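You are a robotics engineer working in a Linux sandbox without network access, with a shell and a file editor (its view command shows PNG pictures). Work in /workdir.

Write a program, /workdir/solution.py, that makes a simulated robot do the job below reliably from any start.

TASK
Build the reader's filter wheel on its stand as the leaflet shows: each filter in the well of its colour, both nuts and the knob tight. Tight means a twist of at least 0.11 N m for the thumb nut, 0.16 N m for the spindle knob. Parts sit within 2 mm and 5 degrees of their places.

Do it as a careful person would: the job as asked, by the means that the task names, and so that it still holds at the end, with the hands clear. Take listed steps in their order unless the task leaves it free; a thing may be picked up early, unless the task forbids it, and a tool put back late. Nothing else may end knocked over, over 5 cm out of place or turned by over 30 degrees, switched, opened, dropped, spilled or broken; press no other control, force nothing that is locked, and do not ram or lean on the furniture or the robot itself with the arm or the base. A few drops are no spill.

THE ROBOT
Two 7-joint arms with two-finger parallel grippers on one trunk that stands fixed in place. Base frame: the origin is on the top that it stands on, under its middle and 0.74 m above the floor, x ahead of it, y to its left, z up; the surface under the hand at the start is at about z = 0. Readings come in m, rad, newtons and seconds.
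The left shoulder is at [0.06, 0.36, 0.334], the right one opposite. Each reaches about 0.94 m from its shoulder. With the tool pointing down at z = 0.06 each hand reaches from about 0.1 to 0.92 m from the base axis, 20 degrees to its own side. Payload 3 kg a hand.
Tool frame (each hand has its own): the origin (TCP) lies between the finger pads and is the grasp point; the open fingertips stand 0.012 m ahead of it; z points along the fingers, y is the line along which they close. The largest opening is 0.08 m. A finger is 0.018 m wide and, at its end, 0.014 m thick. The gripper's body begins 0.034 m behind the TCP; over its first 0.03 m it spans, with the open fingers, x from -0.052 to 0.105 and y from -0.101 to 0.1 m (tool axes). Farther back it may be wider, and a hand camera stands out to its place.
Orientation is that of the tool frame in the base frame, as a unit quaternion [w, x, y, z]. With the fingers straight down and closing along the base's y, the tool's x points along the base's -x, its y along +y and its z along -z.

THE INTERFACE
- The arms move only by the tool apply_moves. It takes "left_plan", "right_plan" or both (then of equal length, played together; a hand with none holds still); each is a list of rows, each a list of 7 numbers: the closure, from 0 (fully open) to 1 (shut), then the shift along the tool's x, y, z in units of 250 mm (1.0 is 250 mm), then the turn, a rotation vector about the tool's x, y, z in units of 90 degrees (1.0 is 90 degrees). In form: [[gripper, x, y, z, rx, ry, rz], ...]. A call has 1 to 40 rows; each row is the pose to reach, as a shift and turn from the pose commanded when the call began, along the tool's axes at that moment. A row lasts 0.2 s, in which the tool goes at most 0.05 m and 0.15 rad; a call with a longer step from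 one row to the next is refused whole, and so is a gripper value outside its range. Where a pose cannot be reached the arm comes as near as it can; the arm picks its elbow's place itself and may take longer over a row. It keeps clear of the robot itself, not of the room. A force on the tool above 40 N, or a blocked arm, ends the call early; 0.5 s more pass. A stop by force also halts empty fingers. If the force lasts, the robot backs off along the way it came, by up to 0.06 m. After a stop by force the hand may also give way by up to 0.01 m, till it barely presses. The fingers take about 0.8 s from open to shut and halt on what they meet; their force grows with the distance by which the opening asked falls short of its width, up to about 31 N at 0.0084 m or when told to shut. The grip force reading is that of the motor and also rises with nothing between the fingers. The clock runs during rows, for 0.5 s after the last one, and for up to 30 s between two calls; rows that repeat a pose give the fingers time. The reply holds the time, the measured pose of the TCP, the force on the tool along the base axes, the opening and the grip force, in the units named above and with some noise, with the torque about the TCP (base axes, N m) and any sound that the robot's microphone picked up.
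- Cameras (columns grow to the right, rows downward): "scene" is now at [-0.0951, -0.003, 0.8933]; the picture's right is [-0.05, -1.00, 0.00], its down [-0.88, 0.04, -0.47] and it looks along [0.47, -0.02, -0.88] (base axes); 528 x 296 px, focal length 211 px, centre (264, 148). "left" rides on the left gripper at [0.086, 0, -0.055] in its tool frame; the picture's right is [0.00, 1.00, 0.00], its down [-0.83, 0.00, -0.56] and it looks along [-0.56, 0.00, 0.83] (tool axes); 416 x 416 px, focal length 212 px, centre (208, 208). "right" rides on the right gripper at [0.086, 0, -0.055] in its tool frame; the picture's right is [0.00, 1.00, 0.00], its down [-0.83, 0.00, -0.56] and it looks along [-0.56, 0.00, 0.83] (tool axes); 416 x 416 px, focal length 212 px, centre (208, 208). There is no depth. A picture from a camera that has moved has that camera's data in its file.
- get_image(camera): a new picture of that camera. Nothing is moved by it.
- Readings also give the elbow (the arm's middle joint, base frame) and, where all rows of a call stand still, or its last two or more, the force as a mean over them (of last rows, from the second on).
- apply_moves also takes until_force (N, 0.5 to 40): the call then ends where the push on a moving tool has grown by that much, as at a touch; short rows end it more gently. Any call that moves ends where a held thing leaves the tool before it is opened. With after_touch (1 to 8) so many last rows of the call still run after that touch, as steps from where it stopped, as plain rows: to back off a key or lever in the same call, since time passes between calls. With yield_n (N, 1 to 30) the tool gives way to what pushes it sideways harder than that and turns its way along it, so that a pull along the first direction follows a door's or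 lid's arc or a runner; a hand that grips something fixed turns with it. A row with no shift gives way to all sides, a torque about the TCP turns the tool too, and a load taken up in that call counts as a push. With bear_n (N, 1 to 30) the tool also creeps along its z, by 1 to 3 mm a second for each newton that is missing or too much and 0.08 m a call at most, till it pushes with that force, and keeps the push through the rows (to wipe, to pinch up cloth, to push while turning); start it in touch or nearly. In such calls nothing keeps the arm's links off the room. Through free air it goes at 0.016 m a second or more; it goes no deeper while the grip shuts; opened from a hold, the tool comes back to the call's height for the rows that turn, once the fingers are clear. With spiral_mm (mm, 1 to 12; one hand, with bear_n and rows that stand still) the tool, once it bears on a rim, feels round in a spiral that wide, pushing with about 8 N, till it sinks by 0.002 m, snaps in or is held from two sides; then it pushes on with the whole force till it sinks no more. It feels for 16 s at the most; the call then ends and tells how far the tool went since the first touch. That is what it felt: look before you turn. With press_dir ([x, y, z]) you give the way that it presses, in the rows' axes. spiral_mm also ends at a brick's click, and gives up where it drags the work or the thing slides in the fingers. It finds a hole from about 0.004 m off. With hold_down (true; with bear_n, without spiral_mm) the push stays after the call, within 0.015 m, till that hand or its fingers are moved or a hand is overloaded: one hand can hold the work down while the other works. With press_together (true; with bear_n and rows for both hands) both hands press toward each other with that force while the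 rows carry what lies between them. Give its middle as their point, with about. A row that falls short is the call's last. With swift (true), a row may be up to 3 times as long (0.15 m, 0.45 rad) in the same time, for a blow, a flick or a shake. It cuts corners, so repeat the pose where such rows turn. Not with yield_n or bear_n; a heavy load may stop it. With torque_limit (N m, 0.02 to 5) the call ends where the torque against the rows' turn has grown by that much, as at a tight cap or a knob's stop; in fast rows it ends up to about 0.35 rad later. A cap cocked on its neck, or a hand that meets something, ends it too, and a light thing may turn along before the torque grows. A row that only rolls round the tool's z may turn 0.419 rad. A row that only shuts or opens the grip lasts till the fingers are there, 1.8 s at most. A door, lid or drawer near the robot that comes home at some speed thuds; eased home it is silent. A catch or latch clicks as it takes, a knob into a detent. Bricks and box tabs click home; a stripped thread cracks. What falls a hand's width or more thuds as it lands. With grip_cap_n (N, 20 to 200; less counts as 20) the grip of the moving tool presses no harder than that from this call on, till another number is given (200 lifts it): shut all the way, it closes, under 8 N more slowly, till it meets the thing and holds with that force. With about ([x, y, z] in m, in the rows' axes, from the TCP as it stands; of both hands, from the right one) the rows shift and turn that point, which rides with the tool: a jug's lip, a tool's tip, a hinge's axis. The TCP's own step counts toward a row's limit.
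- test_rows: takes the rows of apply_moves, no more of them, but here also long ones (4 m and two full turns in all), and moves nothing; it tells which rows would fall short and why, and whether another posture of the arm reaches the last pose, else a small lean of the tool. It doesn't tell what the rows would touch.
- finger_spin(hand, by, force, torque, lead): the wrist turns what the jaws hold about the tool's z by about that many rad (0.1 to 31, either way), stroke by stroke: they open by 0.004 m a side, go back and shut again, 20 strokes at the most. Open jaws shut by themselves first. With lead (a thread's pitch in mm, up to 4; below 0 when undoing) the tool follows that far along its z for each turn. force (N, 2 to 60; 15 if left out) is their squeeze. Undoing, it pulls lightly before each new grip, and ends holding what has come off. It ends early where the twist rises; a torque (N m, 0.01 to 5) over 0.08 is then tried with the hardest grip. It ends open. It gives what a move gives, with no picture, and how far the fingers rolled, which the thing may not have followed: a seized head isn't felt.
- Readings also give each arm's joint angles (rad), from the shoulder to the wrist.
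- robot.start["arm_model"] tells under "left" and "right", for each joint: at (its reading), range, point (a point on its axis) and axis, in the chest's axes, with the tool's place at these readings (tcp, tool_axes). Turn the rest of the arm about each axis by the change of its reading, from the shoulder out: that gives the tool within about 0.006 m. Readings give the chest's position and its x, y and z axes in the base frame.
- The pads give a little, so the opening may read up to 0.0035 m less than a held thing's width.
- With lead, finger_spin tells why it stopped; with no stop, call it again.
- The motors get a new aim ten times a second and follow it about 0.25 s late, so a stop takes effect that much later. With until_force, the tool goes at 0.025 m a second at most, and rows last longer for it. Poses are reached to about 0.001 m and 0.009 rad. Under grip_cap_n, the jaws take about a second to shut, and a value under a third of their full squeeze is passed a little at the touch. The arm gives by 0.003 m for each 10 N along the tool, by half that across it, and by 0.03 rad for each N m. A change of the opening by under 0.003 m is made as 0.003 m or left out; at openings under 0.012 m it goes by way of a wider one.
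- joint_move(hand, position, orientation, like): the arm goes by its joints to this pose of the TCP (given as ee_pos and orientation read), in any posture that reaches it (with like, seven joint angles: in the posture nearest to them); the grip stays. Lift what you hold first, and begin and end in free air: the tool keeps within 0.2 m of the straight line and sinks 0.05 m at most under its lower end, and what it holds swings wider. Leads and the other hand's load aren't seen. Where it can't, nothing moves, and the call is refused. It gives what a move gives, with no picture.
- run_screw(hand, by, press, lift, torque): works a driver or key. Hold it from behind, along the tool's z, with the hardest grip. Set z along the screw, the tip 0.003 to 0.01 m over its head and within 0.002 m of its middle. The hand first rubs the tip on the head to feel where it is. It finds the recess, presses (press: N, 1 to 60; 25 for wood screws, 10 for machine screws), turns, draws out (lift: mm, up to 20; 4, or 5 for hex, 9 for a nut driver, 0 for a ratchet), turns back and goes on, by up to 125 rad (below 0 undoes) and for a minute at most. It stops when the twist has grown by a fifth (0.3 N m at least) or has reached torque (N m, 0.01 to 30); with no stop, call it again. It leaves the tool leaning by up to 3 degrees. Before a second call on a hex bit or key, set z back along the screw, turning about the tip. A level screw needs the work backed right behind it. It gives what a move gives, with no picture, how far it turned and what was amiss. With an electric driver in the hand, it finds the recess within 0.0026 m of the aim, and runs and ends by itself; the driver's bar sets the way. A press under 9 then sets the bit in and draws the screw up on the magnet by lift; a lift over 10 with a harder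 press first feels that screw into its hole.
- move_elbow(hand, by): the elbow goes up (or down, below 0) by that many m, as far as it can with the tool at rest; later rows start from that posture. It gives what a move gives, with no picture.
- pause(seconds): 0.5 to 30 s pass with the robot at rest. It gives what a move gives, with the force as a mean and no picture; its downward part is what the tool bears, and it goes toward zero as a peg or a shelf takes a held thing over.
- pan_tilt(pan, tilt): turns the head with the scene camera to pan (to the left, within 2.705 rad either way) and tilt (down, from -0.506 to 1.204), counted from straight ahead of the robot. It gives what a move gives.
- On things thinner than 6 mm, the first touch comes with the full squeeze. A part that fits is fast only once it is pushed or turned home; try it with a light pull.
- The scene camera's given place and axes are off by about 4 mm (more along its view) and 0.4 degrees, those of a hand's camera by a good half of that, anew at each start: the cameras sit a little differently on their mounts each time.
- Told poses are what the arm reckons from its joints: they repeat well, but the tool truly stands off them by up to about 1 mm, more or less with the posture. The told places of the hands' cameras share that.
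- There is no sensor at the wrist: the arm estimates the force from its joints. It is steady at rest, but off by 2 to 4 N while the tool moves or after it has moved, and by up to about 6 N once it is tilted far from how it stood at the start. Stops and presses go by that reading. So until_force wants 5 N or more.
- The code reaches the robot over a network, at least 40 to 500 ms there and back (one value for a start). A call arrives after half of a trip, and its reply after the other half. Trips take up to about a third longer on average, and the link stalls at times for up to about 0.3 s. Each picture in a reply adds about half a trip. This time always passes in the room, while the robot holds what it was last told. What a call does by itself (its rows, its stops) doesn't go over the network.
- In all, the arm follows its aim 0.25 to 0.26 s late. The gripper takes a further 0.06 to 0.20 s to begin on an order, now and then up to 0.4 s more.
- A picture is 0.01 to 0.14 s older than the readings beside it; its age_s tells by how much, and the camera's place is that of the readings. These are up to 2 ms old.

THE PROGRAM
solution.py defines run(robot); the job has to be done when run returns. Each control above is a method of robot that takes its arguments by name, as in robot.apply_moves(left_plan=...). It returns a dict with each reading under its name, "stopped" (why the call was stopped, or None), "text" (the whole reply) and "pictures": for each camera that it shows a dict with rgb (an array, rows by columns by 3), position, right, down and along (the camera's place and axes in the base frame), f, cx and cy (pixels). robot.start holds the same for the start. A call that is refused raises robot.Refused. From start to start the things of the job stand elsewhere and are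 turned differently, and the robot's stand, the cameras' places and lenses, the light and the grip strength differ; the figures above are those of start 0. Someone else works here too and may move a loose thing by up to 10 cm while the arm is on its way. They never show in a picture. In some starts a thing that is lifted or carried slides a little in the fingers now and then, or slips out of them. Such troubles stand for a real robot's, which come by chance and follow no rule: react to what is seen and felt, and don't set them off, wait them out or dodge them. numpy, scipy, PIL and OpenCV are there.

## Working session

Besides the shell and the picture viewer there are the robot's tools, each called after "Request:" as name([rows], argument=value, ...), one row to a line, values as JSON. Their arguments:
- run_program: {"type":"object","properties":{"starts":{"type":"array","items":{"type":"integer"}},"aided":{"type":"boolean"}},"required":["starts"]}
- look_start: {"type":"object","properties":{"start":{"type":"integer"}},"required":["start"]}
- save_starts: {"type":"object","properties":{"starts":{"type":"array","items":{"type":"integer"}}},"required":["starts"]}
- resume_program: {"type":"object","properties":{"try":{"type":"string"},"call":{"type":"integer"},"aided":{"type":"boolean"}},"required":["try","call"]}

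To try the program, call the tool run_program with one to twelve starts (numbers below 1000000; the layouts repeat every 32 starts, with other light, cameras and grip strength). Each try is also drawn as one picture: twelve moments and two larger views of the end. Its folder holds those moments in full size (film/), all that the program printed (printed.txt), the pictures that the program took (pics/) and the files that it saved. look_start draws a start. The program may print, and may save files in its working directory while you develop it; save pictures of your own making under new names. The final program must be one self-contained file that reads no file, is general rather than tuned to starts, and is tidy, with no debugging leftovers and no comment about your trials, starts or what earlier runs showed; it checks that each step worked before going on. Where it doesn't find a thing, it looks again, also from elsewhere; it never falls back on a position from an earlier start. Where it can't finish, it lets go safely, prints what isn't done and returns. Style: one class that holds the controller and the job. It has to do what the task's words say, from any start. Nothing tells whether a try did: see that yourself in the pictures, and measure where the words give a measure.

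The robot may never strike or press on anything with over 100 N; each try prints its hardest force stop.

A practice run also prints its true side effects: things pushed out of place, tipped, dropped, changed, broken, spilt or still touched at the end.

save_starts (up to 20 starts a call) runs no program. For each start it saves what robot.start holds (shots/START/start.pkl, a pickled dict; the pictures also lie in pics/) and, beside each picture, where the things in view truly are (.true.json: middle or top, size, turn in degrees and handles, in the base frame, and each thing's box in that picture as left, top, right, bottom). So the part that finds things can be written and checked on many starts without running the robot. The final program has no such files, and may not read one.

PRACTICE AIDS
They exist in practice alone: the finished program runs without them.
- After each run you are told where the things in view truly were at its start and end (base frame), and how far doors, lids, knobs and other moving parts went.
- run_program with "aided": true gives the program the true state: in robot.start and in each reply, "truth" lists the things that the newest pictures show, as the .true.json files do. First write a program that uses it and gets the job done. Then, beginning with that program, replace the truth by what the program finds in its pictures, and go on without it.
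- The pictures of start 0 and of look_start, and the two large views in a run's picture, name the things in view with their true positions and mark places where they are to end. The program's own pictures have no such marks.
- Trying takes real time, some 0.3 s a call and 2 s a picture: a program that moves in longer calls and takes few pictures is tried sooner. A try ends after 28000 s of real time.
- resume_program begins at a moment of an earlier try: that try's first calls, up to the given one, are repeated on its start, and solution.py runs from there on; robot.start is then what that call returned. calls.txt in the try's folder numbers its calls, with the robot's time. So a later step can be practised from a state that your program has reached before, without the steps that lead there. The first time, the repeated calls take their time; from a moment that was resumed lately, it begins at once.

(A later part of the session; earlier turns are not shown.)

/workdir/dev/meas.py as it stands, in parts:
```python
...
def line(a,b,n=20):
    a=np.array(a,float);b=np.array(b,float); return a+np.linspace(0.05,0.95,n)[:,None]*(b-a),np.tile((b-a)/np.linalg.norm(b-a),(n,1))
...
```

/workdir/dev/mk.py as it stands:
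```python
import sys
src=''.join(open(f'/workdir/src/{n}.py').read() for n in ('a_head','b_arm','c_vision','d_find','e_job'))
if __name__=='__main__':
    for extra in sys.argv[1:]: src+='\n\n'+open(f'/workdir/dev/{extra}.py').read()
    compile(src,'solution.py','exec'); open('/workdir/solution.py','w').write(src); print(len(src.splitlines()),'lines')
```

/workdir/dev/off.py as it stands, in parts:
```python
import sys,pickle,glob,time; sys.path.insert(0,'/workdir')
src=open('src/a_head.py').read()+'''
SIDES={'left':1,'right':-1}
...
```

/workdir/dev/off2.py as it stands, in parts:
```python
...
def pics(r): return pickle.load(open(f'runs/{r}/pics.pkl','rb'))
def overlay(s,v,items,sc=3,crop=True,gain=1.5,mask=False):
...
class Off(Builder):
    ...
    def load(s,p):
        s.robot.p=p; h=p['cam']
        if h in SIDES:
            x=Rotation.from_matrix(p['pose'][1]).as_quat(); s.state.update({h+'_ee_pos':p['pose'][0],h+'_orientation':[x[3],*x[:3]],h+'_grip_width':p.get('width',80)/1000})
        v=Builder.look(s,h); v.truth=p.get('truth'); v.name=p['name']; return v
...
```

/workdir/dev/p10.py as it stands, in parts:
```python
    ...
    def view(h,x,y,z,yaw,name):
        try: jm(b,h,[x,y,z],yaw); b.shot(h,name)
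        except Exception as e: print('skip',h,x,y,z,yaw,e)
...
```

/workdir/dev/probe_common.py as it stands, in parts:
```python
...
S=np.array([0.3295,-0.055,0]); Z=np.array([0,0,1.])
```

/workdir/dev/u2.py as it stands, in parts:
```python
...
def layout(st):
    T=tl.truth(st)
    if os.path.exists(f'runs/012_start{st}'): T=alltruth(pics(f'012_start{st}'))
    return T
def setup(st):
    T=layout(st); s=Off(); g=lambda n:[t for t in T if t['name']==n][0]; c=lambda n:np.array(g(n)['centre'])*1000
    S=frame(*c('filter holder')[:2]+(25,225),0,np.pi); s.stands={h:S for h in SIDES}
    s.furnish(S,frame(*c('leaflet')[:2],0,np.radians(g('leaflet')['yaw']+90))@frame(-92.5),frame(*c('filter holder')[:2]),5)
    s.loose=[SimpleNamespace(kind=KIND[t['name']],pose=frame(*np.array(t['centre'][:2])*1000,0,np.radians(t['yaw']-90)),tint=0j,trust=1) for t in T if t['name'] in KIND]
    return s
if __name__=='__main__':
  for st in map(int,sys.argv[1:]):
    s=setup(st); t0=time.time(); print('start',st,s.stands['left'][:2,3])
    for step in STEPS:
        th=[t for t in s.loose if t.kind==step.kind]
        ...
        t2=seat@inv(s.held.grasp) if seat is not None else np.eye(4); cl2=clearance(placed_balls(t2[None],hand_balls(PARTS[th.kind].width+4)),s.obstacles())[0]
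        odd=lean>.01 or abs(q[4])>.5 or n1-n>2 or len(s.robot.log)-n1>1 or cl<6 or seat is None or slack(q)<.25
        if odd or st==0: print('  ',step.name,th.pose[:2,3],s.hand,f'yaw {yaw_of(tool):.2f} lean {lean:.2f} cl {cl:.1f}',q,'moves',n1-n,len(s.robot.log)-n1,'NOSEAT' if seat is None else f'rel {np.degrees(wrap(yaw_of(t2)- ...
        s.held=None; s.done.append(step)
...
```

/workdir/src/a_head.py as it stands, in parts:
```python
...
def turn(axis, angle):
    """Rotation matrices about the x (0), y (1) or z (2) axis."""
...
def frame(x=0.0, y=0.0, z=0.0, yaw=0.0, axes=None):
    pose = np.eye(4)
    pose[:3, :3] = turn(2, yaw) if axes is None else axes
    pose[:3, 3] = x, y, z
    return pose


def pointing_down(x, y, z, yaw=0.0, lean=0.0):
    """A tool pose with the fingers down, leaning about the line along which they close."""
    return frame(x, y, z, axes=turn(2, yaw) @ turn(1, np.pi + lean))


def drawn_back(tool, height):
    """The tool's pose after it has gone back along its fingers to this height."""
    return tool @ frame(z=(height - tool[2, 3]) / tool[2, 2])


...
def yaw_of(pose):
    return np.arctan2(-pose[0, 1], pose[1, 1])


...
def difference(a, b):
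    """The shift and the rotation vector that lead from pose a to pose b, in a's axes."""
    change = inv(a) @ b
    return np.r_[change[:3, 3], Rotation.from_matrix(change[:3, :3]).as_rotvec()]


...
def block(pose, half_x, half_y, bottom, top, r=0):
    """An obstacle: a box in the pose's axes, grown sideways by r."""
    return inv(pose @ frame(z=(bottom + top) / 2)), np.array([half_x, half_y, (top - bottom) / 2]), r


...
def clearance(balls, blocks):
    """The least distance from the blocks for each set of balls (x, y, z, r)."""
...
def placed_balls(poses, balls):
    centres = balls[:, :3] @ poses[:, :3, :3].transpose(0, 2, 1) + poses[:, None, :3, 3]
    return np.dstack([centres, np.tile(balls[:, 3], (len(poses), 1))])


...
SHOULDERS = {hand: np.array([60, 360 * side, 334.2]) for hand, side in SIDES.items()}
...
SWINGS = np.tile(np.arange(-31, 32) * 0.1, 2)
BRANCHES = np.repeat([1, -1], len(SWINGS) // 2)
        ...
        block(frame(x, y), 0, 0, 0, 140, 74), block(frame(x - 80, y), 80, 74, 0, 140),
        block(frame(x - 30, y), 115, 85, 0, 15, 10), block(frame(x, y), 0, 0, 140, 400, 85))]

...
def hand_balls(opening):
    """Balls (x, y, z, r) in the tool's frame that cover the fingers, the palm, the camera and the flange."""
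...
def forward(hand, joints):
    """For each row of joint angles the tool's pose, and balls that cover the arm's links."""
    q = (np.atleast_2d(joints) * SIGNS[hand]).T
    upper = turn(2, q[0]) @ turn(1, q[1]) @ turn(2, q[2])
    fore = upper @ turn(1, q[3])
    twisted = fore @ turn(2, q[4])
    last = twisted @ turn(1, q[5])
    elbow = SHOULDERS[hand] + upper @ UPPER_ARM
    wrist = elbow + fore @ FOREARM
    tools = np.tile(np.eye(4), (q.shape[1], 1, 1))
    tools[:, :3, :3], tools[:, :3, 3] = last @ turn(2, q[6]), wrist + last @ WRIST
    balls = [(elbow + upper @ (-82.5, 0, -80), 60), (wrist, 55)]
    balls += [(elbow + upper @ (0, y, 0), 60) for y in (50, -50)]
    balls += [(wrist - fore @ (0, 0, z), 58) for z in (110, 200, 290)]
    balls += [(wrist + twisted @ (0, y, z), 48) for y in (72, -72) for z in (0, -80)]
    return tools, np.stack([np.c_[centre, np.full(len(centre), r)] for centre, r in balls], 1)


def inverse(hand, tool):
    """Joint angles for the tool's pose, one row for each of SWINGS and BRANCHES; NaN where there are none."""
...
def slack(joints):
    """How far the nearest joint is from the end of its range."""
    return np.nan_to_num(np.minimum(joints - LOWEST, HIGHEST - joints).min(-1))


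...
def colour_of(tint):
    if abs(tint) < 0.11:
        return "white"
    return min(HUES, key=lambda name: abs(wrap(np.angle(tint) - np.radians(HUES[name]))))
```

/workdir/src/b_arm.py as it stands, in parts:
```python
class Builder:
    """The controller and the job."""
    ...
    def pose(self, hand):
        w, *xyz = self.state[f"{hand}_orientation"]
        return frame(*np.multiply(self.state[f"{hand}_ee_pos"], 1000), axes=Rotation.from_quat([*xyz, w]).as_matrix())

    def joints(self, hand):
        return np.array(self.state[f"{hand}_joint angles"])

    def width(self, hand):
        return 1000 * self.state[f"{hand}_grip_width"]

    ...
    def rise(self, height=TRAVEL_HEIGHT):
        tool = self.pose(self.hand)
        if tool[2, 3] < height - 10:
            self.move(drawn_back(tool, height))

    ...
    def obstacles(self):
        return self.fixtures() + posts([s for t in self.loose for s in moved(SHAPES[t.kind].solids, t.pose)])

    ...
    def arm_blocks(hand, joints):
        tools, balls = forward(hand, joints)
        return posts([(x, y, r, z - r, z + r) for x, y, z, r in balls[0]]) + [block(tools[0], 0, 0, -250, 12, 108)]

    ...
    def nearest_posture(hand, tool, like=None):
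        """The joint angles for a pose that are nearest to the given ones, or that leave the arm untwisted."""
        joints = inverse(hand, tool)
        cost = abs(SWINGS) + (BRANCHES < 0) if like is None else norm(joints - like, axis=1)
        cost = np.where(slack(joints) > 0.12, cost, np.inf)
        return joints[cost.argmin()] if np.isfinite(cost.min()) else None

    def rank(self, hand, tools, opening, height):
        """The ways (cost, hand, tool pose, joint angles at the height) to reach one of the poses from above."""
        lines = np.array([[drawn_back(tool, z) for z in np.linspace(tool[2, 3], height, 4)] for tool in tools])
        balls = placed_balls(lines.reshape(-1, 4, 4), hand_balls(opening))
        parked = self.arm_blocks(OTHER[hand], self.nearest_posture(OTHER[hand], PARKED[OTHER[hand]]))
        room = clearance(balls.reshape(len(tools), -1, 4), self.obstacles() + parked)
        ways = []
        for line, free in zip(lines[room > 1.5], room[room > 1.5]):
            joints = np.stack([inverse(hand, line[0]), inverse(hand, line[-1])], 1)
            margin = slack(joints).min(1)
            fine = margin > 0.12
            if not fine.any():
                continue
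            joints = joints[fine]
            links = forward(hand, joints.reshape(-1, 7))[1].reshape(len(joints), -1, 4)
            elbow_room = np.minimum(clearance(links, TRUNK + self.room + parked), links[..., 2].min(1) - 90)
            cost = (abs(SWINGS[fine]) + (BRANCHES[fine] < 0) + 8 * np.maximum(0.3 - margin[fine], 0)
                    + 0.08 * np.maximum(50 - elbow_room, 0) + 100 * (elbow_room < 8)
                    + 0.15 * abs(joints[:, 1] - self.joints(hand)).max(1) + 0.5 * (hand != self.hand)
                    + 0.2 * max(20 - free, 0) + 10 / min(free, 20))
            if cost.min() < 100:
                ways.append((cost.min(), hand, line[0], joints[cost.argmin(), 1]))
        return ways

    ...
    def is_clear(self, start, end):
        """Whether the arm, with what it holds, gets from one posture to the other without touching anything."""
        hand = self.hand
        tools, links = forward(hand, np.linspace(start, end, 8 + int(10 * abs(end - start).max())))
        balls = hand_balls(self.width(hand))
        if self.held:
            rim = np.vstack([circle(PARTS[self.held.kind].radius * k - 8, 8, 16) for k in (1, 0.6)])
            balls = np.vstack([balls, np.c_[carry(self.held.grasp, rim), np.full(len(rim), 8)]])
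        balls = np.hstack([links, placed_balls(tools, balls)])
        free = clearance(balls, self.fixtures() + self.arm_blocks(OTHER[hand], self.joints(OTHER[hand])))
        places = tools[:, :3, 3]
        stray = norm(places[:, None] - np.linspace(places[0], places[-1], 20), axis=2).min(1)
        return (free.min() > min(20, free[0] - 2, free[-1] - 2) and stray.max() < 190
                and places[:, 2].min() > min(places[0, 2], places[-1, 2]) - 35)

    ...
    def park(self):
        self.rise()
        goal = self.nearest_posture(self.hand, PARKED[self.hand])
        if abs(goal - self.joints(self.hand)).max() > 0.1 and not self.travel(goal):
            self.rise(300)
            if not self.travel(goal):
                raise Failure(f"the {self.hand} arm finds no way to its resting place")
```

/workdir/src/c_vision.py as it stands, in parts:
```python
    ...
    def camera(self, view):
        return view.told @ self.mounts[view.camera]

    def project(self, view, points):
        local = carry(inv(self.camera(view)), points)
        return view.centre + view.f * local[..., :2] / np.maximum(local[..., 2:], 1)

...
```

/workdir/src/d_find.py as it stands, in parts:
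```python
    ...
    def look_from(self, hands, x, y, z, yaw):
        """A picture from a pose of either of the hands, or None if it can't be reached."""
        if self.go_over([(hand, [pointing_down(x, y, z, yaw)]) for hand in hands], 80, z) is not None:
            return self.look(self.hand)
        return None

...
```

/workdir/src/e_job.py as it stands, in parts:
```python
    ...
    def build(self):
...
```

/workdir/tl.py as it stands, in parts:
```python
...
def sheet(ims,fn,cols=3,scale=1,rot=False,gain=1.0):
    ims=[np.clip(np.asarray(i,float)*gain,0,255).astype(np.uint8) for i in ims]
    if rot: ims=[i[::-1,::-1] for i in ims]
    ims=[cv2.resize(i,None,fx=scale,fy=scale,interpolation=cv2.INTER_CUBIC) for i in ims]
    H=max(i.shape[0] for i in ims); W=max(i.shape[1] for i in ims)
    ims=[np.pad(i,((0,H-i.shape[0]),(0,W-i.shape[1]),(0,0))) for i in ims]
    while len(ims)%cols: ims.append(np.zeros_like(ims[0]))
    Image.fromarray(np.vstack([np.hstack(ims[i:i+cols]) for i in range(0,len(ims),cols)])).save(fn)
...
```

```bash
cd /workdir; python3 - <<'E'
s=open('src/a_head.py').read()
s=s.replace("block(frame(x, y), 0, 0, 140, 400, 85))]","block(frame(x, y), 0, 0, 140, 400, 64))]")
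s=s.replace("balls = [(elbow + upper @ (-82.5, 0, -80), 60), (wrist, 55)]","balls = [(SHOULDERS[hand] + turn(2, q[0]) @ (0, y, 0), 62) for y in (70, -70)]\n    balls += [(elbow + upper @ (-82.5, 0, -80), 60), (wrist, 55)]")
s=s.replace('''    """For each row of joint angles the tool's pose, and balls that cover the arm's links."""''','''    """For each row of joint angles the tool's pose, and balls that cover the arm's links (the shoulder's two first)."""''')
open('src/a_head.py','w').write(s)
s=open('src/b_arm.py').read()
s=s.replace("[1].reshape(len(joints), -1, 4)","[1][:, 2:].reshape(len(joints), -1, 4)").replace("np.hstack([links, placed","np.hstack([links[:, 2:], placed")
s=s.replace("cost = (abs(SWINGS[fine]) + (BRANCHES[fine] < 0) + 8 * np.maximum(0.3 - margin[fine], 0)","cost = (2 * abs(SWINGS[fine]) + 2 * (BRANCHES[fine] < 0) + 20 * np.maximum(0.2 - margin[fine], 0)")
open('src/b_arm.py','w').write(s)
s=open('dev/u2.py').read()
s=s.replace("  for st in map(int,sys.argv[1:]):\n","  for st in map(int,sys.argv[1:]):\n    if not any(t['name']=='filter holder' for t in layout(st)): continue\n")
s=s.replace("n1-n>2 or len(s.robot.log)-n1>1 or cl<6 or seat is None or slack(q)<.25","n1-n>3 or len(s.robot.log)-n1>2 or cl<6 or seat is None or slack(q)<.16").replace("if odd or st==0","if odd").replace("abs(q[4])>.5","abs(q[4])>.9")
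open('dev/u2.py','w').write(s)
E
python3 dev/u2.py 0 1 2 3 4 5 6 7 8 9 10 11 12 13 14 15
```

```text
start 0 [330. -55.]
   red filter [ 244. -454.] right yaw -1.57 lean 0.15 cl 25.1 [ 0.63 -0.14 -0.64  2.89  2.55 -0.43 -1.03] moves 2 1 rel 30 cl 3.4
   yellow filter [ 199. -339.] left yaw -2.62 lean 0.15 cl 17.8 [ 0.55  1.07  1.04  1.53 -0.86  1.03 -0.87] moves 3 2 rel 60 cl 3.3
    2.1 s 40 moves rrrrlllrrrlllllrrrrrllllllllllllllllrrrr
start 1 [330. -55.]
   teal filter [ 213. -293.] left yaw 3.14 lean 0.00 cl 28.4 [ 0.53  0.96  1.01  1.67 -0.92  1.06 -1.3 ] moves 2 2 rel -15 cl 2.5
   violet filter [ 349. -429.] right yaw 2.09 lean 0.00 cl 35.1 [ 0.9  -1.37 -1.53  2.92 -1.48  1.38 -1.43] moves 2 1 rel 60 cl 2.5
   white filter [ 410. -334.] right yaw 1.31 lean 0.00 cl 21.6 [ 0.07 -0.14 -0.    2.88  0.    0.4  -1.23] moves 1 1 rel -60 cl 2.5
   yellow filter [ 225. -367.] left yaw -2.36 lean 0.15 cl 8.9 [ 0.82  0.9   0.64  1.44 -0.46  0.89 -0.83] moves 3 1 rel 60 cl 3.3
    1.9 s 35 moves rrrrllllllrrrrrrrrrllllllllllrrrrrr
start 2 [330.  45.]
   red filter [ 320. -333.] right yaw 2.88 lean 0.15 cl 24.9 [ 1.41 -0.17 -0.99  2.83  2.44 -0.38  1.33] moves 2 1 rel 15 cl 3.4
   green filter [ 132. -208.] left yaw -1.83 lean 0.15 cl 22.5 [ 1.17  0.32  0.25  2.3  -0.04  0.4  -0.4 ] moves 2 1 rel 60 cl 3.3
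   thumb nut 2 [ 167. -257.] left yaw -2.36 lean 0.15 cl 14.8 [ 0.84  0.52  0.53  2.03 -0.22  0.59 -0.88] moves 2 1 rel 45 cl 10.6
    2.4 s 32 moves rrrrrrrrrrrrrrrrrrlllllrrrllllll
start 3 [330.  45.]
   white filter [ 394. -317.] right yaw -0.00 lean 0.00 cl 32.5 [-1.04 -0.59  1.4   2.84  1.02  0.69 -0.57] moves 2 1 rel 15 cl 2.5
   drive pulley [ 214. -335.] left yaw -2.88 lean 0.00 cl 21.3 [ 0.58  1.17  1.14  1.44 -1.09  1.24 -1.03] moves 2 2 rel 45 cl 5.4
    2.1 s 37 moves rrrrlllllllrrrrrrrrrlllllrrrlllllllrr
start 4 [330. -55.]
   white filter [ 395. -311.] right yaw -0.00 lean 0.00 cl 31.3 [ 1.32 -0.59 -1.41  2.84 -1.02  0.69  0.85] moves 1 1 rel 15 cl 2.5
   red filter [ 328. -482.] right yaw -0.52 lean 0.15 cl 53.9 [ 0.72 -0.61 -1.36  2.84 -0.86  0.84  0.69] moves 1 1 rel 30 cl 3.4
   retaining plate [382. 345.] left yaw 1.31 lean 0.00 cl 129.8 [-1.05 -0.6   1.35  2.89  1.03  0.69  0.66] moves 1 1 rel -17 cl 4.6
   thumb nut 1 [ 283. -406.] left yaw 1.83 lean 0.15 cl 16.3 [ 1.14  0.91  0.21  1.27 -0.21  0.84 -3.06] moves 2 1 rel -15 cl 10.6
   drive pulley [ 180. -274.] left yaw 3.14 lean 0.00 cl 16.0 [ 0.42  1.07  1.19  1.76 -1.1   1.15 -1.16] moves 2 2 rel 45 cl 5.4
   spindle knob [ 188. -408.] left yaw -2.62 lean 0.45 cl 6.6 [ 0.63  1.16  0.96  1.32 -0.51  0.92 -1.18] moves 2 2 rel 0 cl 14.0
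    2.5 s 35 moves rrrrrrrrrrrrrrrrrrlllllllllllllllll
start 5 [230.  95.]
   violet filter [ 102. -131.] left yaw -2.09 lean 0.00 cl 20.5 [ 0.44  0.38  1.    2.4  -0.57  0.61 -0.21] moves 2 0 NOSEAT
   red filter [  16. -122.] left yaw 2.09 lean 0.00 cl 26.8 [ 0.23  1.03  1.42  2.35 -1.25  1.1  -1.73] moves 3 2 rel 15 cl 2.5
   orange filter [ 105. -234.] left yaw -1.83 lean 0.30 cl 13.0 [ 0.91  0.36  0.51  2.36 -0.21  0.2  -0.26] moves 3 1 rel 30 cl 4.2
   retaining plate [223. 555.] left yaw 1.05 lean 0.15 cl 51.9 [-2.04 -1.34  1.5   2.9   1.34  1.48 -0.74] moves 1 0 NOSEAT
  FAIL thumb nut 2 [84. 23.] no hand gets at it
   drive pulley [ 365. -235.] right yaw -0.00 lean 0.00 cl 31.7 [ 1.58 -0.79 -1.46  2.84 -1.19  0.87  1.19] moves 2 1 rel -30 cl 5.4
    3.6 s 37 moves rrrrrrrrrrrllrrrlllllllllllllllllrrrr
start 6 [280.  -5.]
   teal filter [ 357. -343.] right yaw -0.00 lean 0.00 cl 39.5 [ 1.19 -1.37 -1.53  2.91 -1.48  1.38  0.96] moves 1 1 rel 0 cl 2.5
   red filter [ 309. -429.] right yaw 2.62 lean 0.15 cl 55.3 [ 0.97 -0.19 -0.94  2.84  2.44 -0.37  1.21] moves 2 1 rel 15 cl 3.4
   orange filter [ 94. -60.] left yaw -1.57 lean 0.00 cl 2.6 [-0.02  0.37  1.41  2.62 -0.7   0.58  0.42] moves 2 2 rel 30 cl 2.5
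   green filter [ 219. -358.] left yaw -2.36 lean 0.15 cl 7.3 [ 0.69  0.96  0.82  1.49 -0.65  0.92 -0.72] moves 1 1 rel 60 cl 3.3
   thumb nut 2 [  74. -239.] left yaw -1.83 lean 0.30 cl 7.6 [ 0.83  0.4   0.62  2.34 -0.47  0.22 -0.  ] moves 1 1 rel -75 cl 10.7
   drive pulley [ 375. -244.] right yaw -0.00 lean 0.00 cl 39.4 [-0.81 -0.59  1.4   2.85  1.02  0.69 -0.35] moves 2 1 rel 0 cl 5.4
    2.1 s 33 moves rrrrrlllllllrrrllllllllllllllrrrr
start 7 [330.  45.]
   red filter [ 376. -317.] right yaw 1.31 lean 0.00 cl 25.9 [ 1.34 -1.26 -1.53  2.85 -1.44  1.28 -0.27] moves 1 1 rel 15 cl 2.5
   thumb nut 2 [ 127. -229.] left yaw -2.09 lean 0.15 cl 13.4 [ 1.09  0.38  0.33  2.2  -0.06  0.46 -0.65] moves 1 1 rel 75 cl 10.6
   drive pulley [ 590. -248.] right yaw 1.05 lean 0.00 cl 22.1 [ 0.21  0.3   0.    2.25  0.    0.59 -0.84] moves 2 3 rel 75 cl 5.4
    1.9 s 35 moves rrrrrrrrrrrrrrlllllllllllllllrrrrrr
start 8 [330.  45.]
   violet filter [ 587. -223.] right yaw 0.79 lean 0.00 cl 2.9 [ 0.25  0.31  0.    2.24  0.    0.59 -0.53] moves 2 2 rel -60 cl 2.5
   yellow filter [ 401. -301.] right yaw -0.00 lean 0.00 cl 37.2 [ 0.17 -0.15  0.    2.9   0.    0.4   0.17] moves 1 1 rel -60 cl 2.5
   retaining plate [580. 398.] left yaw -2.36 lean 0.00 cl 52.7 [-0.07  0.26  0.    2.33  0.    0.56 -2.43] moves 3 3 rel 65 cl 4.8
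   thumb nut 2 [ 106. -201.] left yaw -2.36 lean 0.15 cl 36.7 [ 0.96  0.34  0.47  2.28 -0.07  0.46 -0.89] moves 1 1 rel 60 cl 10.6
    1.9 s 37 moves rrrrrrrrrrrrrrrrrrrrlllllllllllllllll
start 9 [330. -55.]
  FAIL yellow filter [ 135. -254.] no hand gets at it
   green filter [ 235. -511.] right yaw 1.57 lean 0.15 cl 49.2 [ 0.26 -0.11 -0.59  2.84  2.59 -0.39  1.76] moves 2 1 rel -60 cl 3.3
   thumb nut 2 [ 209. -311.] left yaw 2.88 lean 0.00 cl 29.8 [ 0.56  1.03  1.05  1.58 -0.97  1.12 -1.55] moves 2 2 rel 15 cl 9.8
    1.9 s 34 moves rrrrrrrrrrrrlllllrrrlllrrrllllllrr
start 11 [330.  45.]
   wheel [356. 250.] left yaw -0.00 lean 0.00 cl 60.1 [-0.71 -0.6   1.33  2.91  1.04  0.69 -0.34] moves 1 1 rel 0 cl 5.0
   blue filter [ 311. -374.] right yaw 2.62 lean 0.15 cl 40.9 [ 1.15 -0.16 -0.86  2.85  2.47 -0.38  1.44] moves 2 1 rel 30 cl 3.4
   drive pulley [ 568. -198.] right yaw 0.79 lean 0.00 cl 3.6 [ 0.31  0.28  0.    2.28  0.    0.57 -0.48] moves 2 2 rel 45 cl 5.4
   spindle knob [ 410. -356.] right yaw -0.00 lean 0.00 cl 58.0 [ 0.01 -0.14 -0.    2.88  0.    0.4   0.01] moves 1 1 rel -0 cl 11.6
    1.8 s 34 moves lllllrrrrrrrrrlllllrrrlllllllrrrrr
start 12 [330.  45.]
   wheel [277. 279.] right yaw 1.31 lean 0.00 cl 51.2 [ 0.89  0.67  0.41  1.7  -0.34  0.84  0.13] moves 2 0 NOSEAT
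   violet filter [ 406. -337.] right yaw -0.00 lean 0.00 cl 39.5 [ 0.07 -0.15  0.    2.9   0.    0.4   0.07] moves 1 1 rel -60 cl 2.5
   yellow filter [ 134. -233.] left yaw -2.09 lean 0.15 cl 10.9 [ 1.08  0.39  0.33  2.18 -0.06  0.47 -0.66] moves 2 1 rel 60 cl 3.3
   none thumb nut 2
    1.9 s 32 moves rrrrrrrrrlllrrrrrlllrrrlllllllrr
start 13 [330. -55.]
   white filter [ 401. -310.] right yaw 2.62 lean 0.00 cl 23.3 [ 0.15 -0.16 -0.    2.9   0.    0.4  -2.47] moves 1 1 rel 15 cl 2.5
   retaining plate [378. 369.] left yaw -0.00 lean 0.00 cl 59.0 [-1.1  -0.6   1.34  2.9   1.04  0.69 -0.73] moves 1 1 rel -51 cl 5.2
   drive pulley [ 239. -505.] right yaw 1.57 lean 0.15 cl 41.6 [ 0.31 -0.11 -0.6   2.84  2.59 -0.4   1.79] moves 2 0 NOSEAT
    3.0 s 30 moves rrrrrrrrrrrrrrrrlllllllllllrrr
start 14 [330.  45.]
   retaining plate [317. 438.] left yaw 0.26 lean 0.15 cl 61.6 [ 1.05 -0.25 -1.1   2.83  2.39 -0.37 -2.24] moves 2 1 rel -68 cl 5.8
   thumb nut 2 [ 215. -335.] left yaw -2.88 lean 0.00 cl 22.3 [ 0.58  1.17  1.14  1.44 -1.09  1.24 -1.03] moves 2 2 rel 0 cl 9.8
   drive pulley [ 80. -50.] left yaw 3.14 lean 0.45 cl 2.7 [-0.21  0.57  1.37  2.58 -0.25  0.64 -1.75] moves 2 2 rel 45 cl 7.6
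    2.5 s 41 moves rrrrrrrrrrlllllrrrrrrrrrrrlllllllllllllrr
start 15 [330. -55.]
   none red filter
   none orange filter
   none yellow filter
   none green filter
   none thumb nut 2
   drive pulley [ 127. -196.] right yaw 0.52 lean 0.00 cl 21.5 [ 2.25 -0.25 -0.87  2.91  2.67 -0.44 -1.84] moves 1 1 rel 45 cl 5.4
    1.2 s 22 moves rrrrrrrrrrrrllllrrrrrr
```

```bash
cd /workdir; cat > dev/u3.py <<'E'
__name__='x'
exec(open('dev/u2.py').read())
def why(st,xy):
    s=setup(st); th=min(s.loose,key=lambda t:norm(t.pose[:2,3]-xy)); s.loose=[t for t in s.loose if t is not th]; op=PARTS[th.kind].width+14
    print(st,th.kind,th.pose[:2,3],'near',[t.pose[:2,3] for t in s.loose if gap(t.pose,th.pose)<100])
    x,y,z=th.pose[:3,3]+(0,0,PARTS[th.kind].grip)
    for lean in (0,.15,-.15,.3,-.3,.45,-.45):
      for hand in SIDES:
        parked=s.arm_blocks(OTHER[hand],s.nearest_posture(OTHER[hand],PARKED[OTHER[hand]])); B=s.obstacles()+parked; out=[]
        for yaw in np.arange(24)*np.pi/12:
            tool=pointing_down(x,y,z,yaw,lean); line=np.array([drawn_back(tool,h) for h in np.linspace(z,130,4)]); balls=placed_balls(line,hand_balls(op)).reshape(-1,4)
            cl=[clearance(balls,[b]) for b in B]; k=int(np.argmin(cl)); J=np.stack([inverse(hand,line[0]),inverse(hand,line[-1])],1); ok=slack(J).min(1)>.12
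            er=clearance(forward(hand,J[ok].reshape(-1,7))[1][:,2:].reshape(ok.sum(),-1,4),TRUNK+s.room+parked).max() if ok.any() else -99
            out.append((cl[k],yaw,k,er))
        out.sort(reverse=True); print('  ',lean,hand,[f'cl{c:.0f} y{a:.1f} b{k} e{e:.0f}' for c,a,k,e in out[:4]])
why(9,(135,-254)); why(5,(84,23))
E
python3 dev/u3.py
cat > dev/u4.py <<'E'
exec(open('dev/off2.py').read())
ims=[]
def box(x0,x1,y0,y1,z0,z1):
    L=[]
    for z in (z0,z1): L+=[(x0,y0,z,x1,y0,z),(x1,y0,z,x1,y1,z),(x1,y1,z,x0,y1,z),(x0,y1,z,x0,y0,z)]
    return L+[(x,y,z0,x,y,z1) for x in (x0,x1) for y in (y0,y1)]
M=Shape([(-5,0,52,0,48),(60,-360,74,0,140),(60,360,74,0,140)],[],box(-92,72,-27,27,80,120))
for st in (5,14):
    P=pics(f'012_start{st}'); s=Off(P)
    for i in (3,8,9,15,16,7):
        v=s.load(P[i]); c=s.project(v,np.array([0,0,70.])); 
        if not (0<c[0]<416 and 0<c[1]<416): continue
        im=overlay(s,v,[(M,frame())],sc=5,crop=False,gain=2.2)[::-1,::-1]; u,w=(c*5).astype(int)
        ims.append(im[max(0,w-330):w+330,max(0,u-330):u+330][::-1,::-1]); print(st,i,s.camera(v)[:3,3])
sheet(ims[:9],'v/a.png',cols=3)
E
python3 dev/u4.py
```

```text
9 filter [ 135. -254.] near [array([ 174., -178.]), array([ 209., -311.])]
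   0 left ['cl-30 y3.9 b38 e47', 'cl-30 y3.7 b38 e47', 'cl-30 y3.4 b38 e47', 'cl-30 y3.1 b38 e47']
   0 right ['cl-2 y4.5 b7 e-99', 'cl-4 y3.7 b9 e-99', 'cl-4 y3.4 b9 e-99', 'cl-4 y3.9 b7 e-99']
   0.15 left ['cl-11 y0.0 b7 e56', 'cl-12 y0.3 b8 e40', 'cl-14 y1.8 b38 e73', 'cl-18 y1.6 b7 e81']
   0.15 right ['cl-6 y1.8 b8 e-99', 'cl-11 y0.0 b7 e-99', 'cl-12 y0.3 b8 e-99', 'cl-18 y1.6 b7 e-99']
   -0.15 left ['cl-4 y4.2 b9 e89', 'cl-4 y3.9 b9 e86', 'cl-4 y3.7 b9 e81', 'cl-4 y3.4 b9 e74']
   -0.15 right ['cl1 y4.7 b9 e-99', 'cl0 y4.5 b9 e-99', 'cl-4 y4.2 b9 e-99', 'cl-4 y3.9 b9 e-99']
   0.3 left ['cl-4 y1.8 b9 e62', 'cl-6 y0.0 b7 e72', 'cl-8 y0.3 b7 e60', 'cl-13 y1.6 b7 e62']
   0.3 right ['cl-4 y1.8 b9 e-99', 'cl-6 y0.0 b7 e-99', 'cl-8 y0.3 b7 e-99', 'cl-13 y1.6 b7 e-99']
   -0.3 left ['cl-0 y4.7 b9 e62', 'cl-1 y4.5 b9 e73', 'cl-4 y4.2 b9 e80', 'cl-4 y3.9 b9 e91']
   -0.3 right ['cl-0 y4.7 b9 e-99', 'cl-1 y4.5 b9 e-99', 'cl-4 y5.0 b9 e-99', 'cl-4 y4.2 b9 e-99']
   0.45 left ['cl-4 y1.8 b9 e52', 'cl-4 y0.3 b9 e83', 'cl-4 y0.0 b9 e78', 'cl-5 y1.6 b7 e55']
   0.45 right ['cl-4 y1.8 b9 e-99', 'cl-4 y0.3 b9 e-99', 'cl-4 y0.0 b9 e-99', 'cl-5 y1.6 b7 e-99']
   -0.45 left ['cl-1 y4.7 b9 e55', 'cl-1 y4.5 b9 e54', 'cl-4 y5.0 b9 e52', 'cl-4 y4.2 b9 e70']
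   -0.45 right ['cl-1 y4.7 b9 e-99', 'cl-1 y4.5 b9 e-99', 'cl-4 y5.0 b9 e-99', 'cl-4 y4.2 b9 e-99']
5 nut [84. 23.] near []
   0 left ['cl-15 y0.8 b1 e80', 'cl-20 y1.0 b1 e80', 'cl-23 y4.2 b1 e80', 'cl-23 y3.9 b1 e80']
   0 right ['cl-15 y0.8 b1 e76', 'cl-20 y1.0 b1 e76', 'cl-23 y4.2 b1 e76', 'cl-23 y3.9 b1 e76']
   0.15 left ['cl-12 y1.0 b1 e81', 'cl-12 y1.3 b1 e82', 'cl-13 y6.0 b1 e90', 'cl-16 y0.8 b1 e59']
   0.15 right ['cl-12 y1.0 b1 e80', 'cl-12 y1.3 b1 e78', 'cl-13 y6.0 b1 e48', 'cl-16 y0.8 b1 e81']
   -0.15 left ['cl-18 y4.7 b1 e-33', 'cl-18 y4.5 b1 e-20', 'cl-21 y2.9 b1 e90', 'cl-23 y4.2 b1 e81']
   -0.15 right ['cl-18 y4.7 b1 e77', 'cl-18 y4.5 b1 e78', 'cl-21 y2.9 b1 e84', 'cl-23 y4.2 b1 e80']
   0.3 left ['cl-6 y1.6 b1 e90', 'cl-7 y1.3 b1 e90', 'cl-10 y6.0 b1 e93', 'cl-12 y5.8 b1 e92']
   0.3 right ['cl-6 y1.6 b1 e77', 'cl-7 y1.3 b1 e83', 'cl-10 y6.0 b1 e74', 'cl-12 y5.8 b1 e59']
   -0.3 left ['cl-11 y4.7 b1 e90', 'cl-16 y4.5 b1 e90', 'cl-16 y2.6 b1 e92', 'cl-20 y4.2 b1 e89']
   -0.3 right ['cl-11 y4.7 b1 e77', 'cl-16 y4.5 b1 e83', 'cl-16 y2.6 b1 e87', 'cl-20 y4.2 b1 e86']
   0.45 left ['cl-5 y5.8 b1 e99', 'cl-7 y1.6 b1 e87', 'cl-12 y5.5 b1 e102', 'cl-13 y6.0 b1 e104']
   0.45 right ['cl-5 y5.8 b1 e76', 'cl-7 y1.6 b1 e77', 'cl-12 y5.5 b1 e84', 'cl-13 y6.0 b1 e80']
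   -0.45 left ['cl-11 y4.7 b1 e-5', 'cl-12 y2.4 b1 e102', 'cl-13 y4.5 b1 e85', 'cl-14 y2.6 b1 e99']
   -0.45 right ['cl-11 y4.7 b1 e77', 'cl-12 y2.4 b1 e84', 'cl-13 y4.5 b1 e89', 'cl-14 y2.6 b1 e85']
5 3 [345.9 -29.9 274.2]
14 3 [345.3 -30.5 274.8]
```

View /workdir/v/a.png

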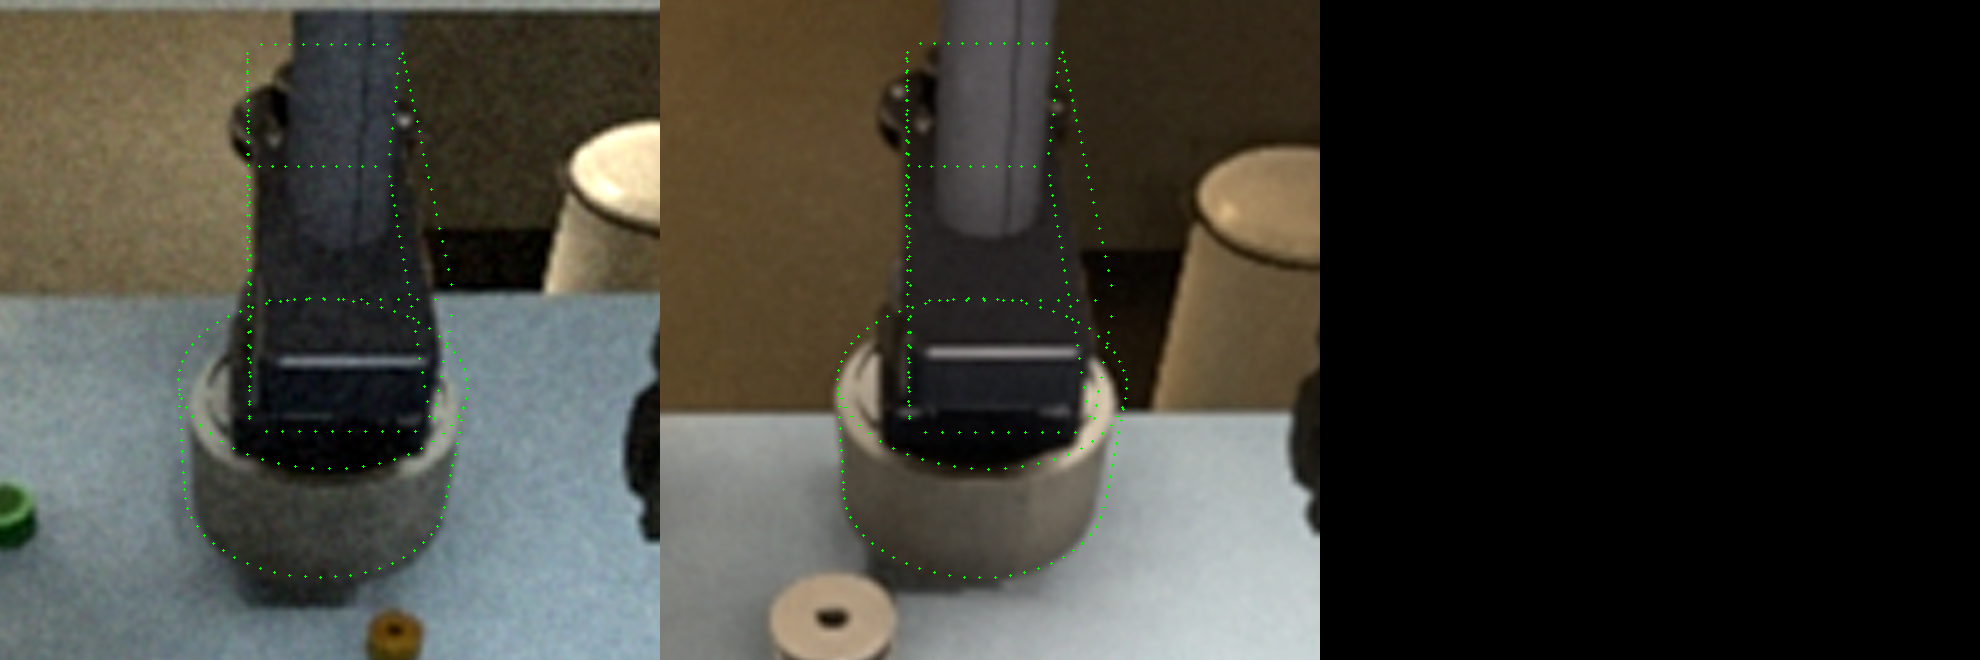

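```bash
cd /workdir; cat > dev/dbg.py <<'E'
import pickle, time
np.set_printoptions(precision=2, suppress=True, linewidth=170)
KIND={'filter wheel':'wheel','retaining plate':'plate','optical filter':'filter','thumb nut':'nut','drive pulley':'pulley','spindle knob':'knob'}
class Debug(Builder):
    def __init__(s, robot):
        super().__init__(robot); s.shots=[]; s.n=0; s.tag=''; s.file=open('shots.pkl','wb')
    def say(s,*a): print(f"[{s.n} {s.state['t']:.0f}]",*a,flush=True)
    def call(s, control, **k):
        try: r=super().call(control, **k)
        except s.robot.Refused as e: s.say('REFUSED',control,{a:np.round(b,2) if a in('like','position') else b for a,b in k.items() if 'plan' not in a},e); raise
        s.n+=1; h=s.hand
        if control=='get_image': s.raw=r['pictures'][k['camera']]
        if control=='joint_move':
            e=s.joints(h)-k['like']
            if abs(e).max()>.15: s.say('   posture off',e)
        if control=='test_rows' and 'fall short' in r['text']: s.say('   test',r['text'][:300])
        opts={a:b for a,b in k.items() if 'plan' not in a}
        if control=='finger_spin' or control=='apply_moves' and (opts or r['stopped']) or control=='joint_move' and r['stopped']:
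            s.say('    ',control,opts,s.pose(h)[:3,3],'F',r[h+'_force'],'T',r[h+'_wrist_torque'][2],'w',r[h+'_grip_width'],'|',r['stopped'] or '', r['text'][:200].split('\n')[0] if 'spiral_mm' in opts else '')
        if 'microphone' in r.get('text','') or r.get('sound'): s.say('   sound',[l for l in r['text'].split('\n') if 'microphone' in l or 'sound' in l])
        return r
    def look(s,camera):
        v=super().look(camera); p=dict(s.raw); p['rgb']=cv2.imencode('.png',np.asarray(p['rgb']))[1]
        p.update(cam=camera,n=s.n,name=sys_caller(),tag=s.tag,truth=s.state.get('truth'),state={k:x for k,x in s.state.items() if k not in('pictures','truth','arm_model','text')},
                 memory=pickle.dumps({k:getattr(s,k) for k in ('opening','hand','held','mounts','balance','stands','wheel_play','room','floors','loose')}),done=len(s.done))
        pickle.dump(p,s.file); s.file.flush(); return v
    def assemble(s,step):
        s.tag=step.name; s.say('==',step.name); return super().assemble(step)
    def survey(s,pan):
        super().survey(pan); s.say('stands',[(S[:2,3],round(yaw_of(S),4)) for S in s.stands.values()],[difference(np.eye(4),m)*[1,1,1,1e3,1e3,1e3] for m in s.mounts.values()][1:])
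        s.say('map',*[f"{colour_of(t.tint) if t.kind=='filter' else t.kind}({t.pose[0,3]:.0f},{t.pose[1,3]:.0f}):{t.score:.2f}" for t in s.loose])
    def reach_for(s,thing,opening):
        tool=super().reach_for(thing,opening); s.say('  reach',s.hand,tool[:3,3],f'yaw {yaw_of(tool):.2f} lean {np.arccos(min(1,-tool[2,2])):.2f}',s.joints(s.hand)); return tool
    def sight(s,view,kinds,guess):
        t=super().sight(view,kinds,guess)
        if sys_caller()=='pick': s.say('    sight',t.kind,colour_of(t.tint),f'{abs(t.tint):.2f}/{np.degrees(np.angle(t.tint)):.0f}',t.pose[:2,3],f'yaw {np.degrees(yaw_of(t.pose)):.1f} score {t.score:.2f}','tcp',view.tool[:3,3])
        return t
    def measure_grasp(s,view):
        e=view.tool@s.held.grasp; S=SHAPES[s.held.kind]; d=s.held.kind in DISCS
        out=[]
        for lee in ((2,2,0,0,0,.03*d),(2,2,2,.05,.05,.03*d)):
            p=s.fit([view],S,e,lee,reach=4); D=difference(e,p); R=s.held.grasp[:3,:3]; out+=[R@D[:3],np.degrees(R@D[3:]),round(float(s.match(view,S,p)[0]),2)]
        s.say('    grasp',s.held.grasp[:3,3],'w',s.width(s.hand),*out)
        return super().measure_grasp(view)
    def measure_assembly(s,view,screens):
        p=super().measure_assembly(view,screens); s.say('    assembly',difference(s.stands[s.hand],p)[[0,1,5]]*[1,1,57.3]); return p
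    def insert(s,tool):
        s.say('    insert',tool[:3,3],'now',difference(tool,s.pose(s.hand))*[1,1,1,1e3,1e3,1e3])
        super().insert(tool)
    def match(s,view,shape,pose,shifts=((0,0,0),),blur=0.0):
        r=super().match(view,shape,pose,shifts,blur)
        if sys_caller()=='check_seat': s.say('    seat',np.asarray(shifts)[r.argmax()],round(float(r.max()),2))
        return r
def sys_caller():
    import sys
    return sys._getframe(2).f_code.co_name
def run(robot):
    Debug(robot).build()
E
cat > dev/q1.py <<'E'
def run(robot):
    s=Debug(robot)
    for s.hand in SIDES: s.rise(370)
    for s.hand in SIDES: s.park()
    s.room=[block(frame(800),280,700,0,280)]
    for a in ((170,-130,130,2.5),(170,130,130,-2.5),(150,-150,200,2.2),(110,-150,190,1.9),(160,0,220,3.14),(230,-230,130,-2.5),(180,-150,170,-2.0),(350,-420,130,2.9)):
        v=s.look_from(SIDES,*a); s.say(a,v is not None,s.hand)
E
python3 dev/mk.py dbg q1
```

```text
1073 lines
```

Request:
run_program(starts=[0])

```text
start 0: the program ran to its end; ended at 43 s after 24 calls; force stops 0; side effects: none; picture: runs/014_start0/film.png
truly, at the start (base frame, m): filter wheel middle [0.262, 0.15, 0.017], turned 157.0 degrees; optical filter middle [0.191, -0.1, 0.007], turned 121.0 degrees; optical filter middle [0.423, -0.268, 0.007], turned -132.0 degrees; optical filter middle [0.198, -0.247, 0.007], turned 71.0 degrees; optical filter middle [0.453, -0.189, 0.007], turned 47.0 degrees; optical filter middle [0.244, -0.454, 0.007], turned -144.0 degrees; optical filter middle [0.429, -0.36, 0.007], turned 171.0 degrees; optical filter middle [0.199, -0.339, 0.007], turned 50.0 degrees; optical filter middle [0.461, -0.093, 0.007], turned -24.0 degrees; retaining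 plate middle [0.535, 0.355, 0.008], turned 68.0 degrees; drive pulley middle [0.548, -0.372, 0.007], turned -92.0 degrees; thumb nut middle [0.424, 0.087, 0.007], turned -12.0 degrees; thumb nut middle [0.469, -0.003, 0.007], turned -77.0 degrees; spindle knob middle [0.414, -0.476, 0.01], turned -120.0 degrees; filter holder middle [0.305, -0.28, 0.004], turned -90.0 degrees; leaflet middle [0.617, -0.042, 0.133], turned -88.0 degrees
truly, at the end (base frame, m): filter wheel middle [0.262, 0.15, 0.017], turned 157.0 degrees; optical filter middle [0.191, -0.1, 0.007], turned 121.0 degrees; optical filter middle [0.423, -0.268, 0.007], turned -132.0 degrees; optical filter middle [0.198, -0.247, 0.007], turned 71.0 degrees; optical filter middle [0.453, -0.189, 0.007], turned 47.0 degrees; optical filter middle [0.429, -0.36, 0.007], turned 171.0 degrees; optical filter middle [0.199, -0.339, 0.007], turned 50.0 degrees; optical filter middle [0.461, -0.093, 0.007], turned -24.0 degrees; drive pulley middle [0.548, -0.372, 0.007], turned -92.0 degrees; thumb nut middle [0.469, -0.003, 0.007], turned -77.0 degrees; spindle knob middle [0.414, -0.476, 0.01], turned -120.0 degrees; filter holder middle [0.305, -0.28, 0.004], turned -90.0 degrees
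[7 12] (170, -130, 130, 2.5) True left
[12 24] (170, 130, 130, -2.5) True right
[16 34] (150, -150, 200, 2.2) True left
[18 36] (110, -150, 190, 1.9) True left
[20 39] (160, 0, 220, 3.14) True left
[22 41] (230, -230, 130, -2.5) True left
[24 43] (180, -150, 170, -2.0) True left
[24 43] (350, -420, 130, 2.9) False left
```

```bash
cd /workdir; cat >> dev/off2.py <<'E'
def shots(r):
    f=open(f'runs/{r}/shots.pkl','rb'); out=[]
    while True:
        try: out.append(pickle.load(f))
        except Exception: return out
def replay(p):
    s=Off(); s.__dict__.update(pickle.loads(p['memory'])); s.state.update(p['state']); s.done=STEPS[:p['done']]
    s.robot.p=dict(p,rgb=cv2.imdecode(p['rgb'],-1)); v=Builder.look(s,p['cam']); v.truth=p['truth']; v.name=p['name']; return s,v
def box(x0,x1,y0,y1,z0,z1):
    L=[]
    for z in (z0,z1): L+=[(x0,y0,z,x1,y0,z),(x1,y0,z,x1,y1,z),(x1,y1,z,x0,y1,z),(x0,y1,z,x0,y0,z)]
    return L+[(x,y,z0,x,y,z1) for x in (x0,x1) for y in (y0,y1)]
E
cat > dev/u4.py <<'E'
exec(open('dev/off2.py').read())
ims=[]
M=Shape([(-5,0,50,0,45),(60,-360,74,0,140),(60,-360,64,140,250)],[],box(-60,50,-27,27,60,100))
for i,p in enumerate(shots('014_start0')):
    s,v=replay(p); c=s.project(v,np.array([0,0,70.]) if i<5 else np.array([60,-360,70.])); sc=4 if i<5 else 3
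    if i==4: continue
    im=overlay(s,v,[(M,frame())],sc=sc,crop=False,gain=2.4)[::-1,::-1]; u,w=(c*sc).astype(int)
    ims.append(im[max(0,w-330):w+330,max(0,u-330):u+330][::-1,::-1]); print(i,s.camera(v)[:3,3])
sheet(ims,'v/a.png',cols=3)
E
python3 dev/u4.py
```

```text
0 [ 239.8 -181.6  183.8]
1 [238.4 181.  183.8]
2 [ 201.1 -218.9  254.1]
3 [ 139.  -230.9  244.3]
5 [ 299.7 -178.3  183.8]
6 [217.  -72.4 225. ]
```

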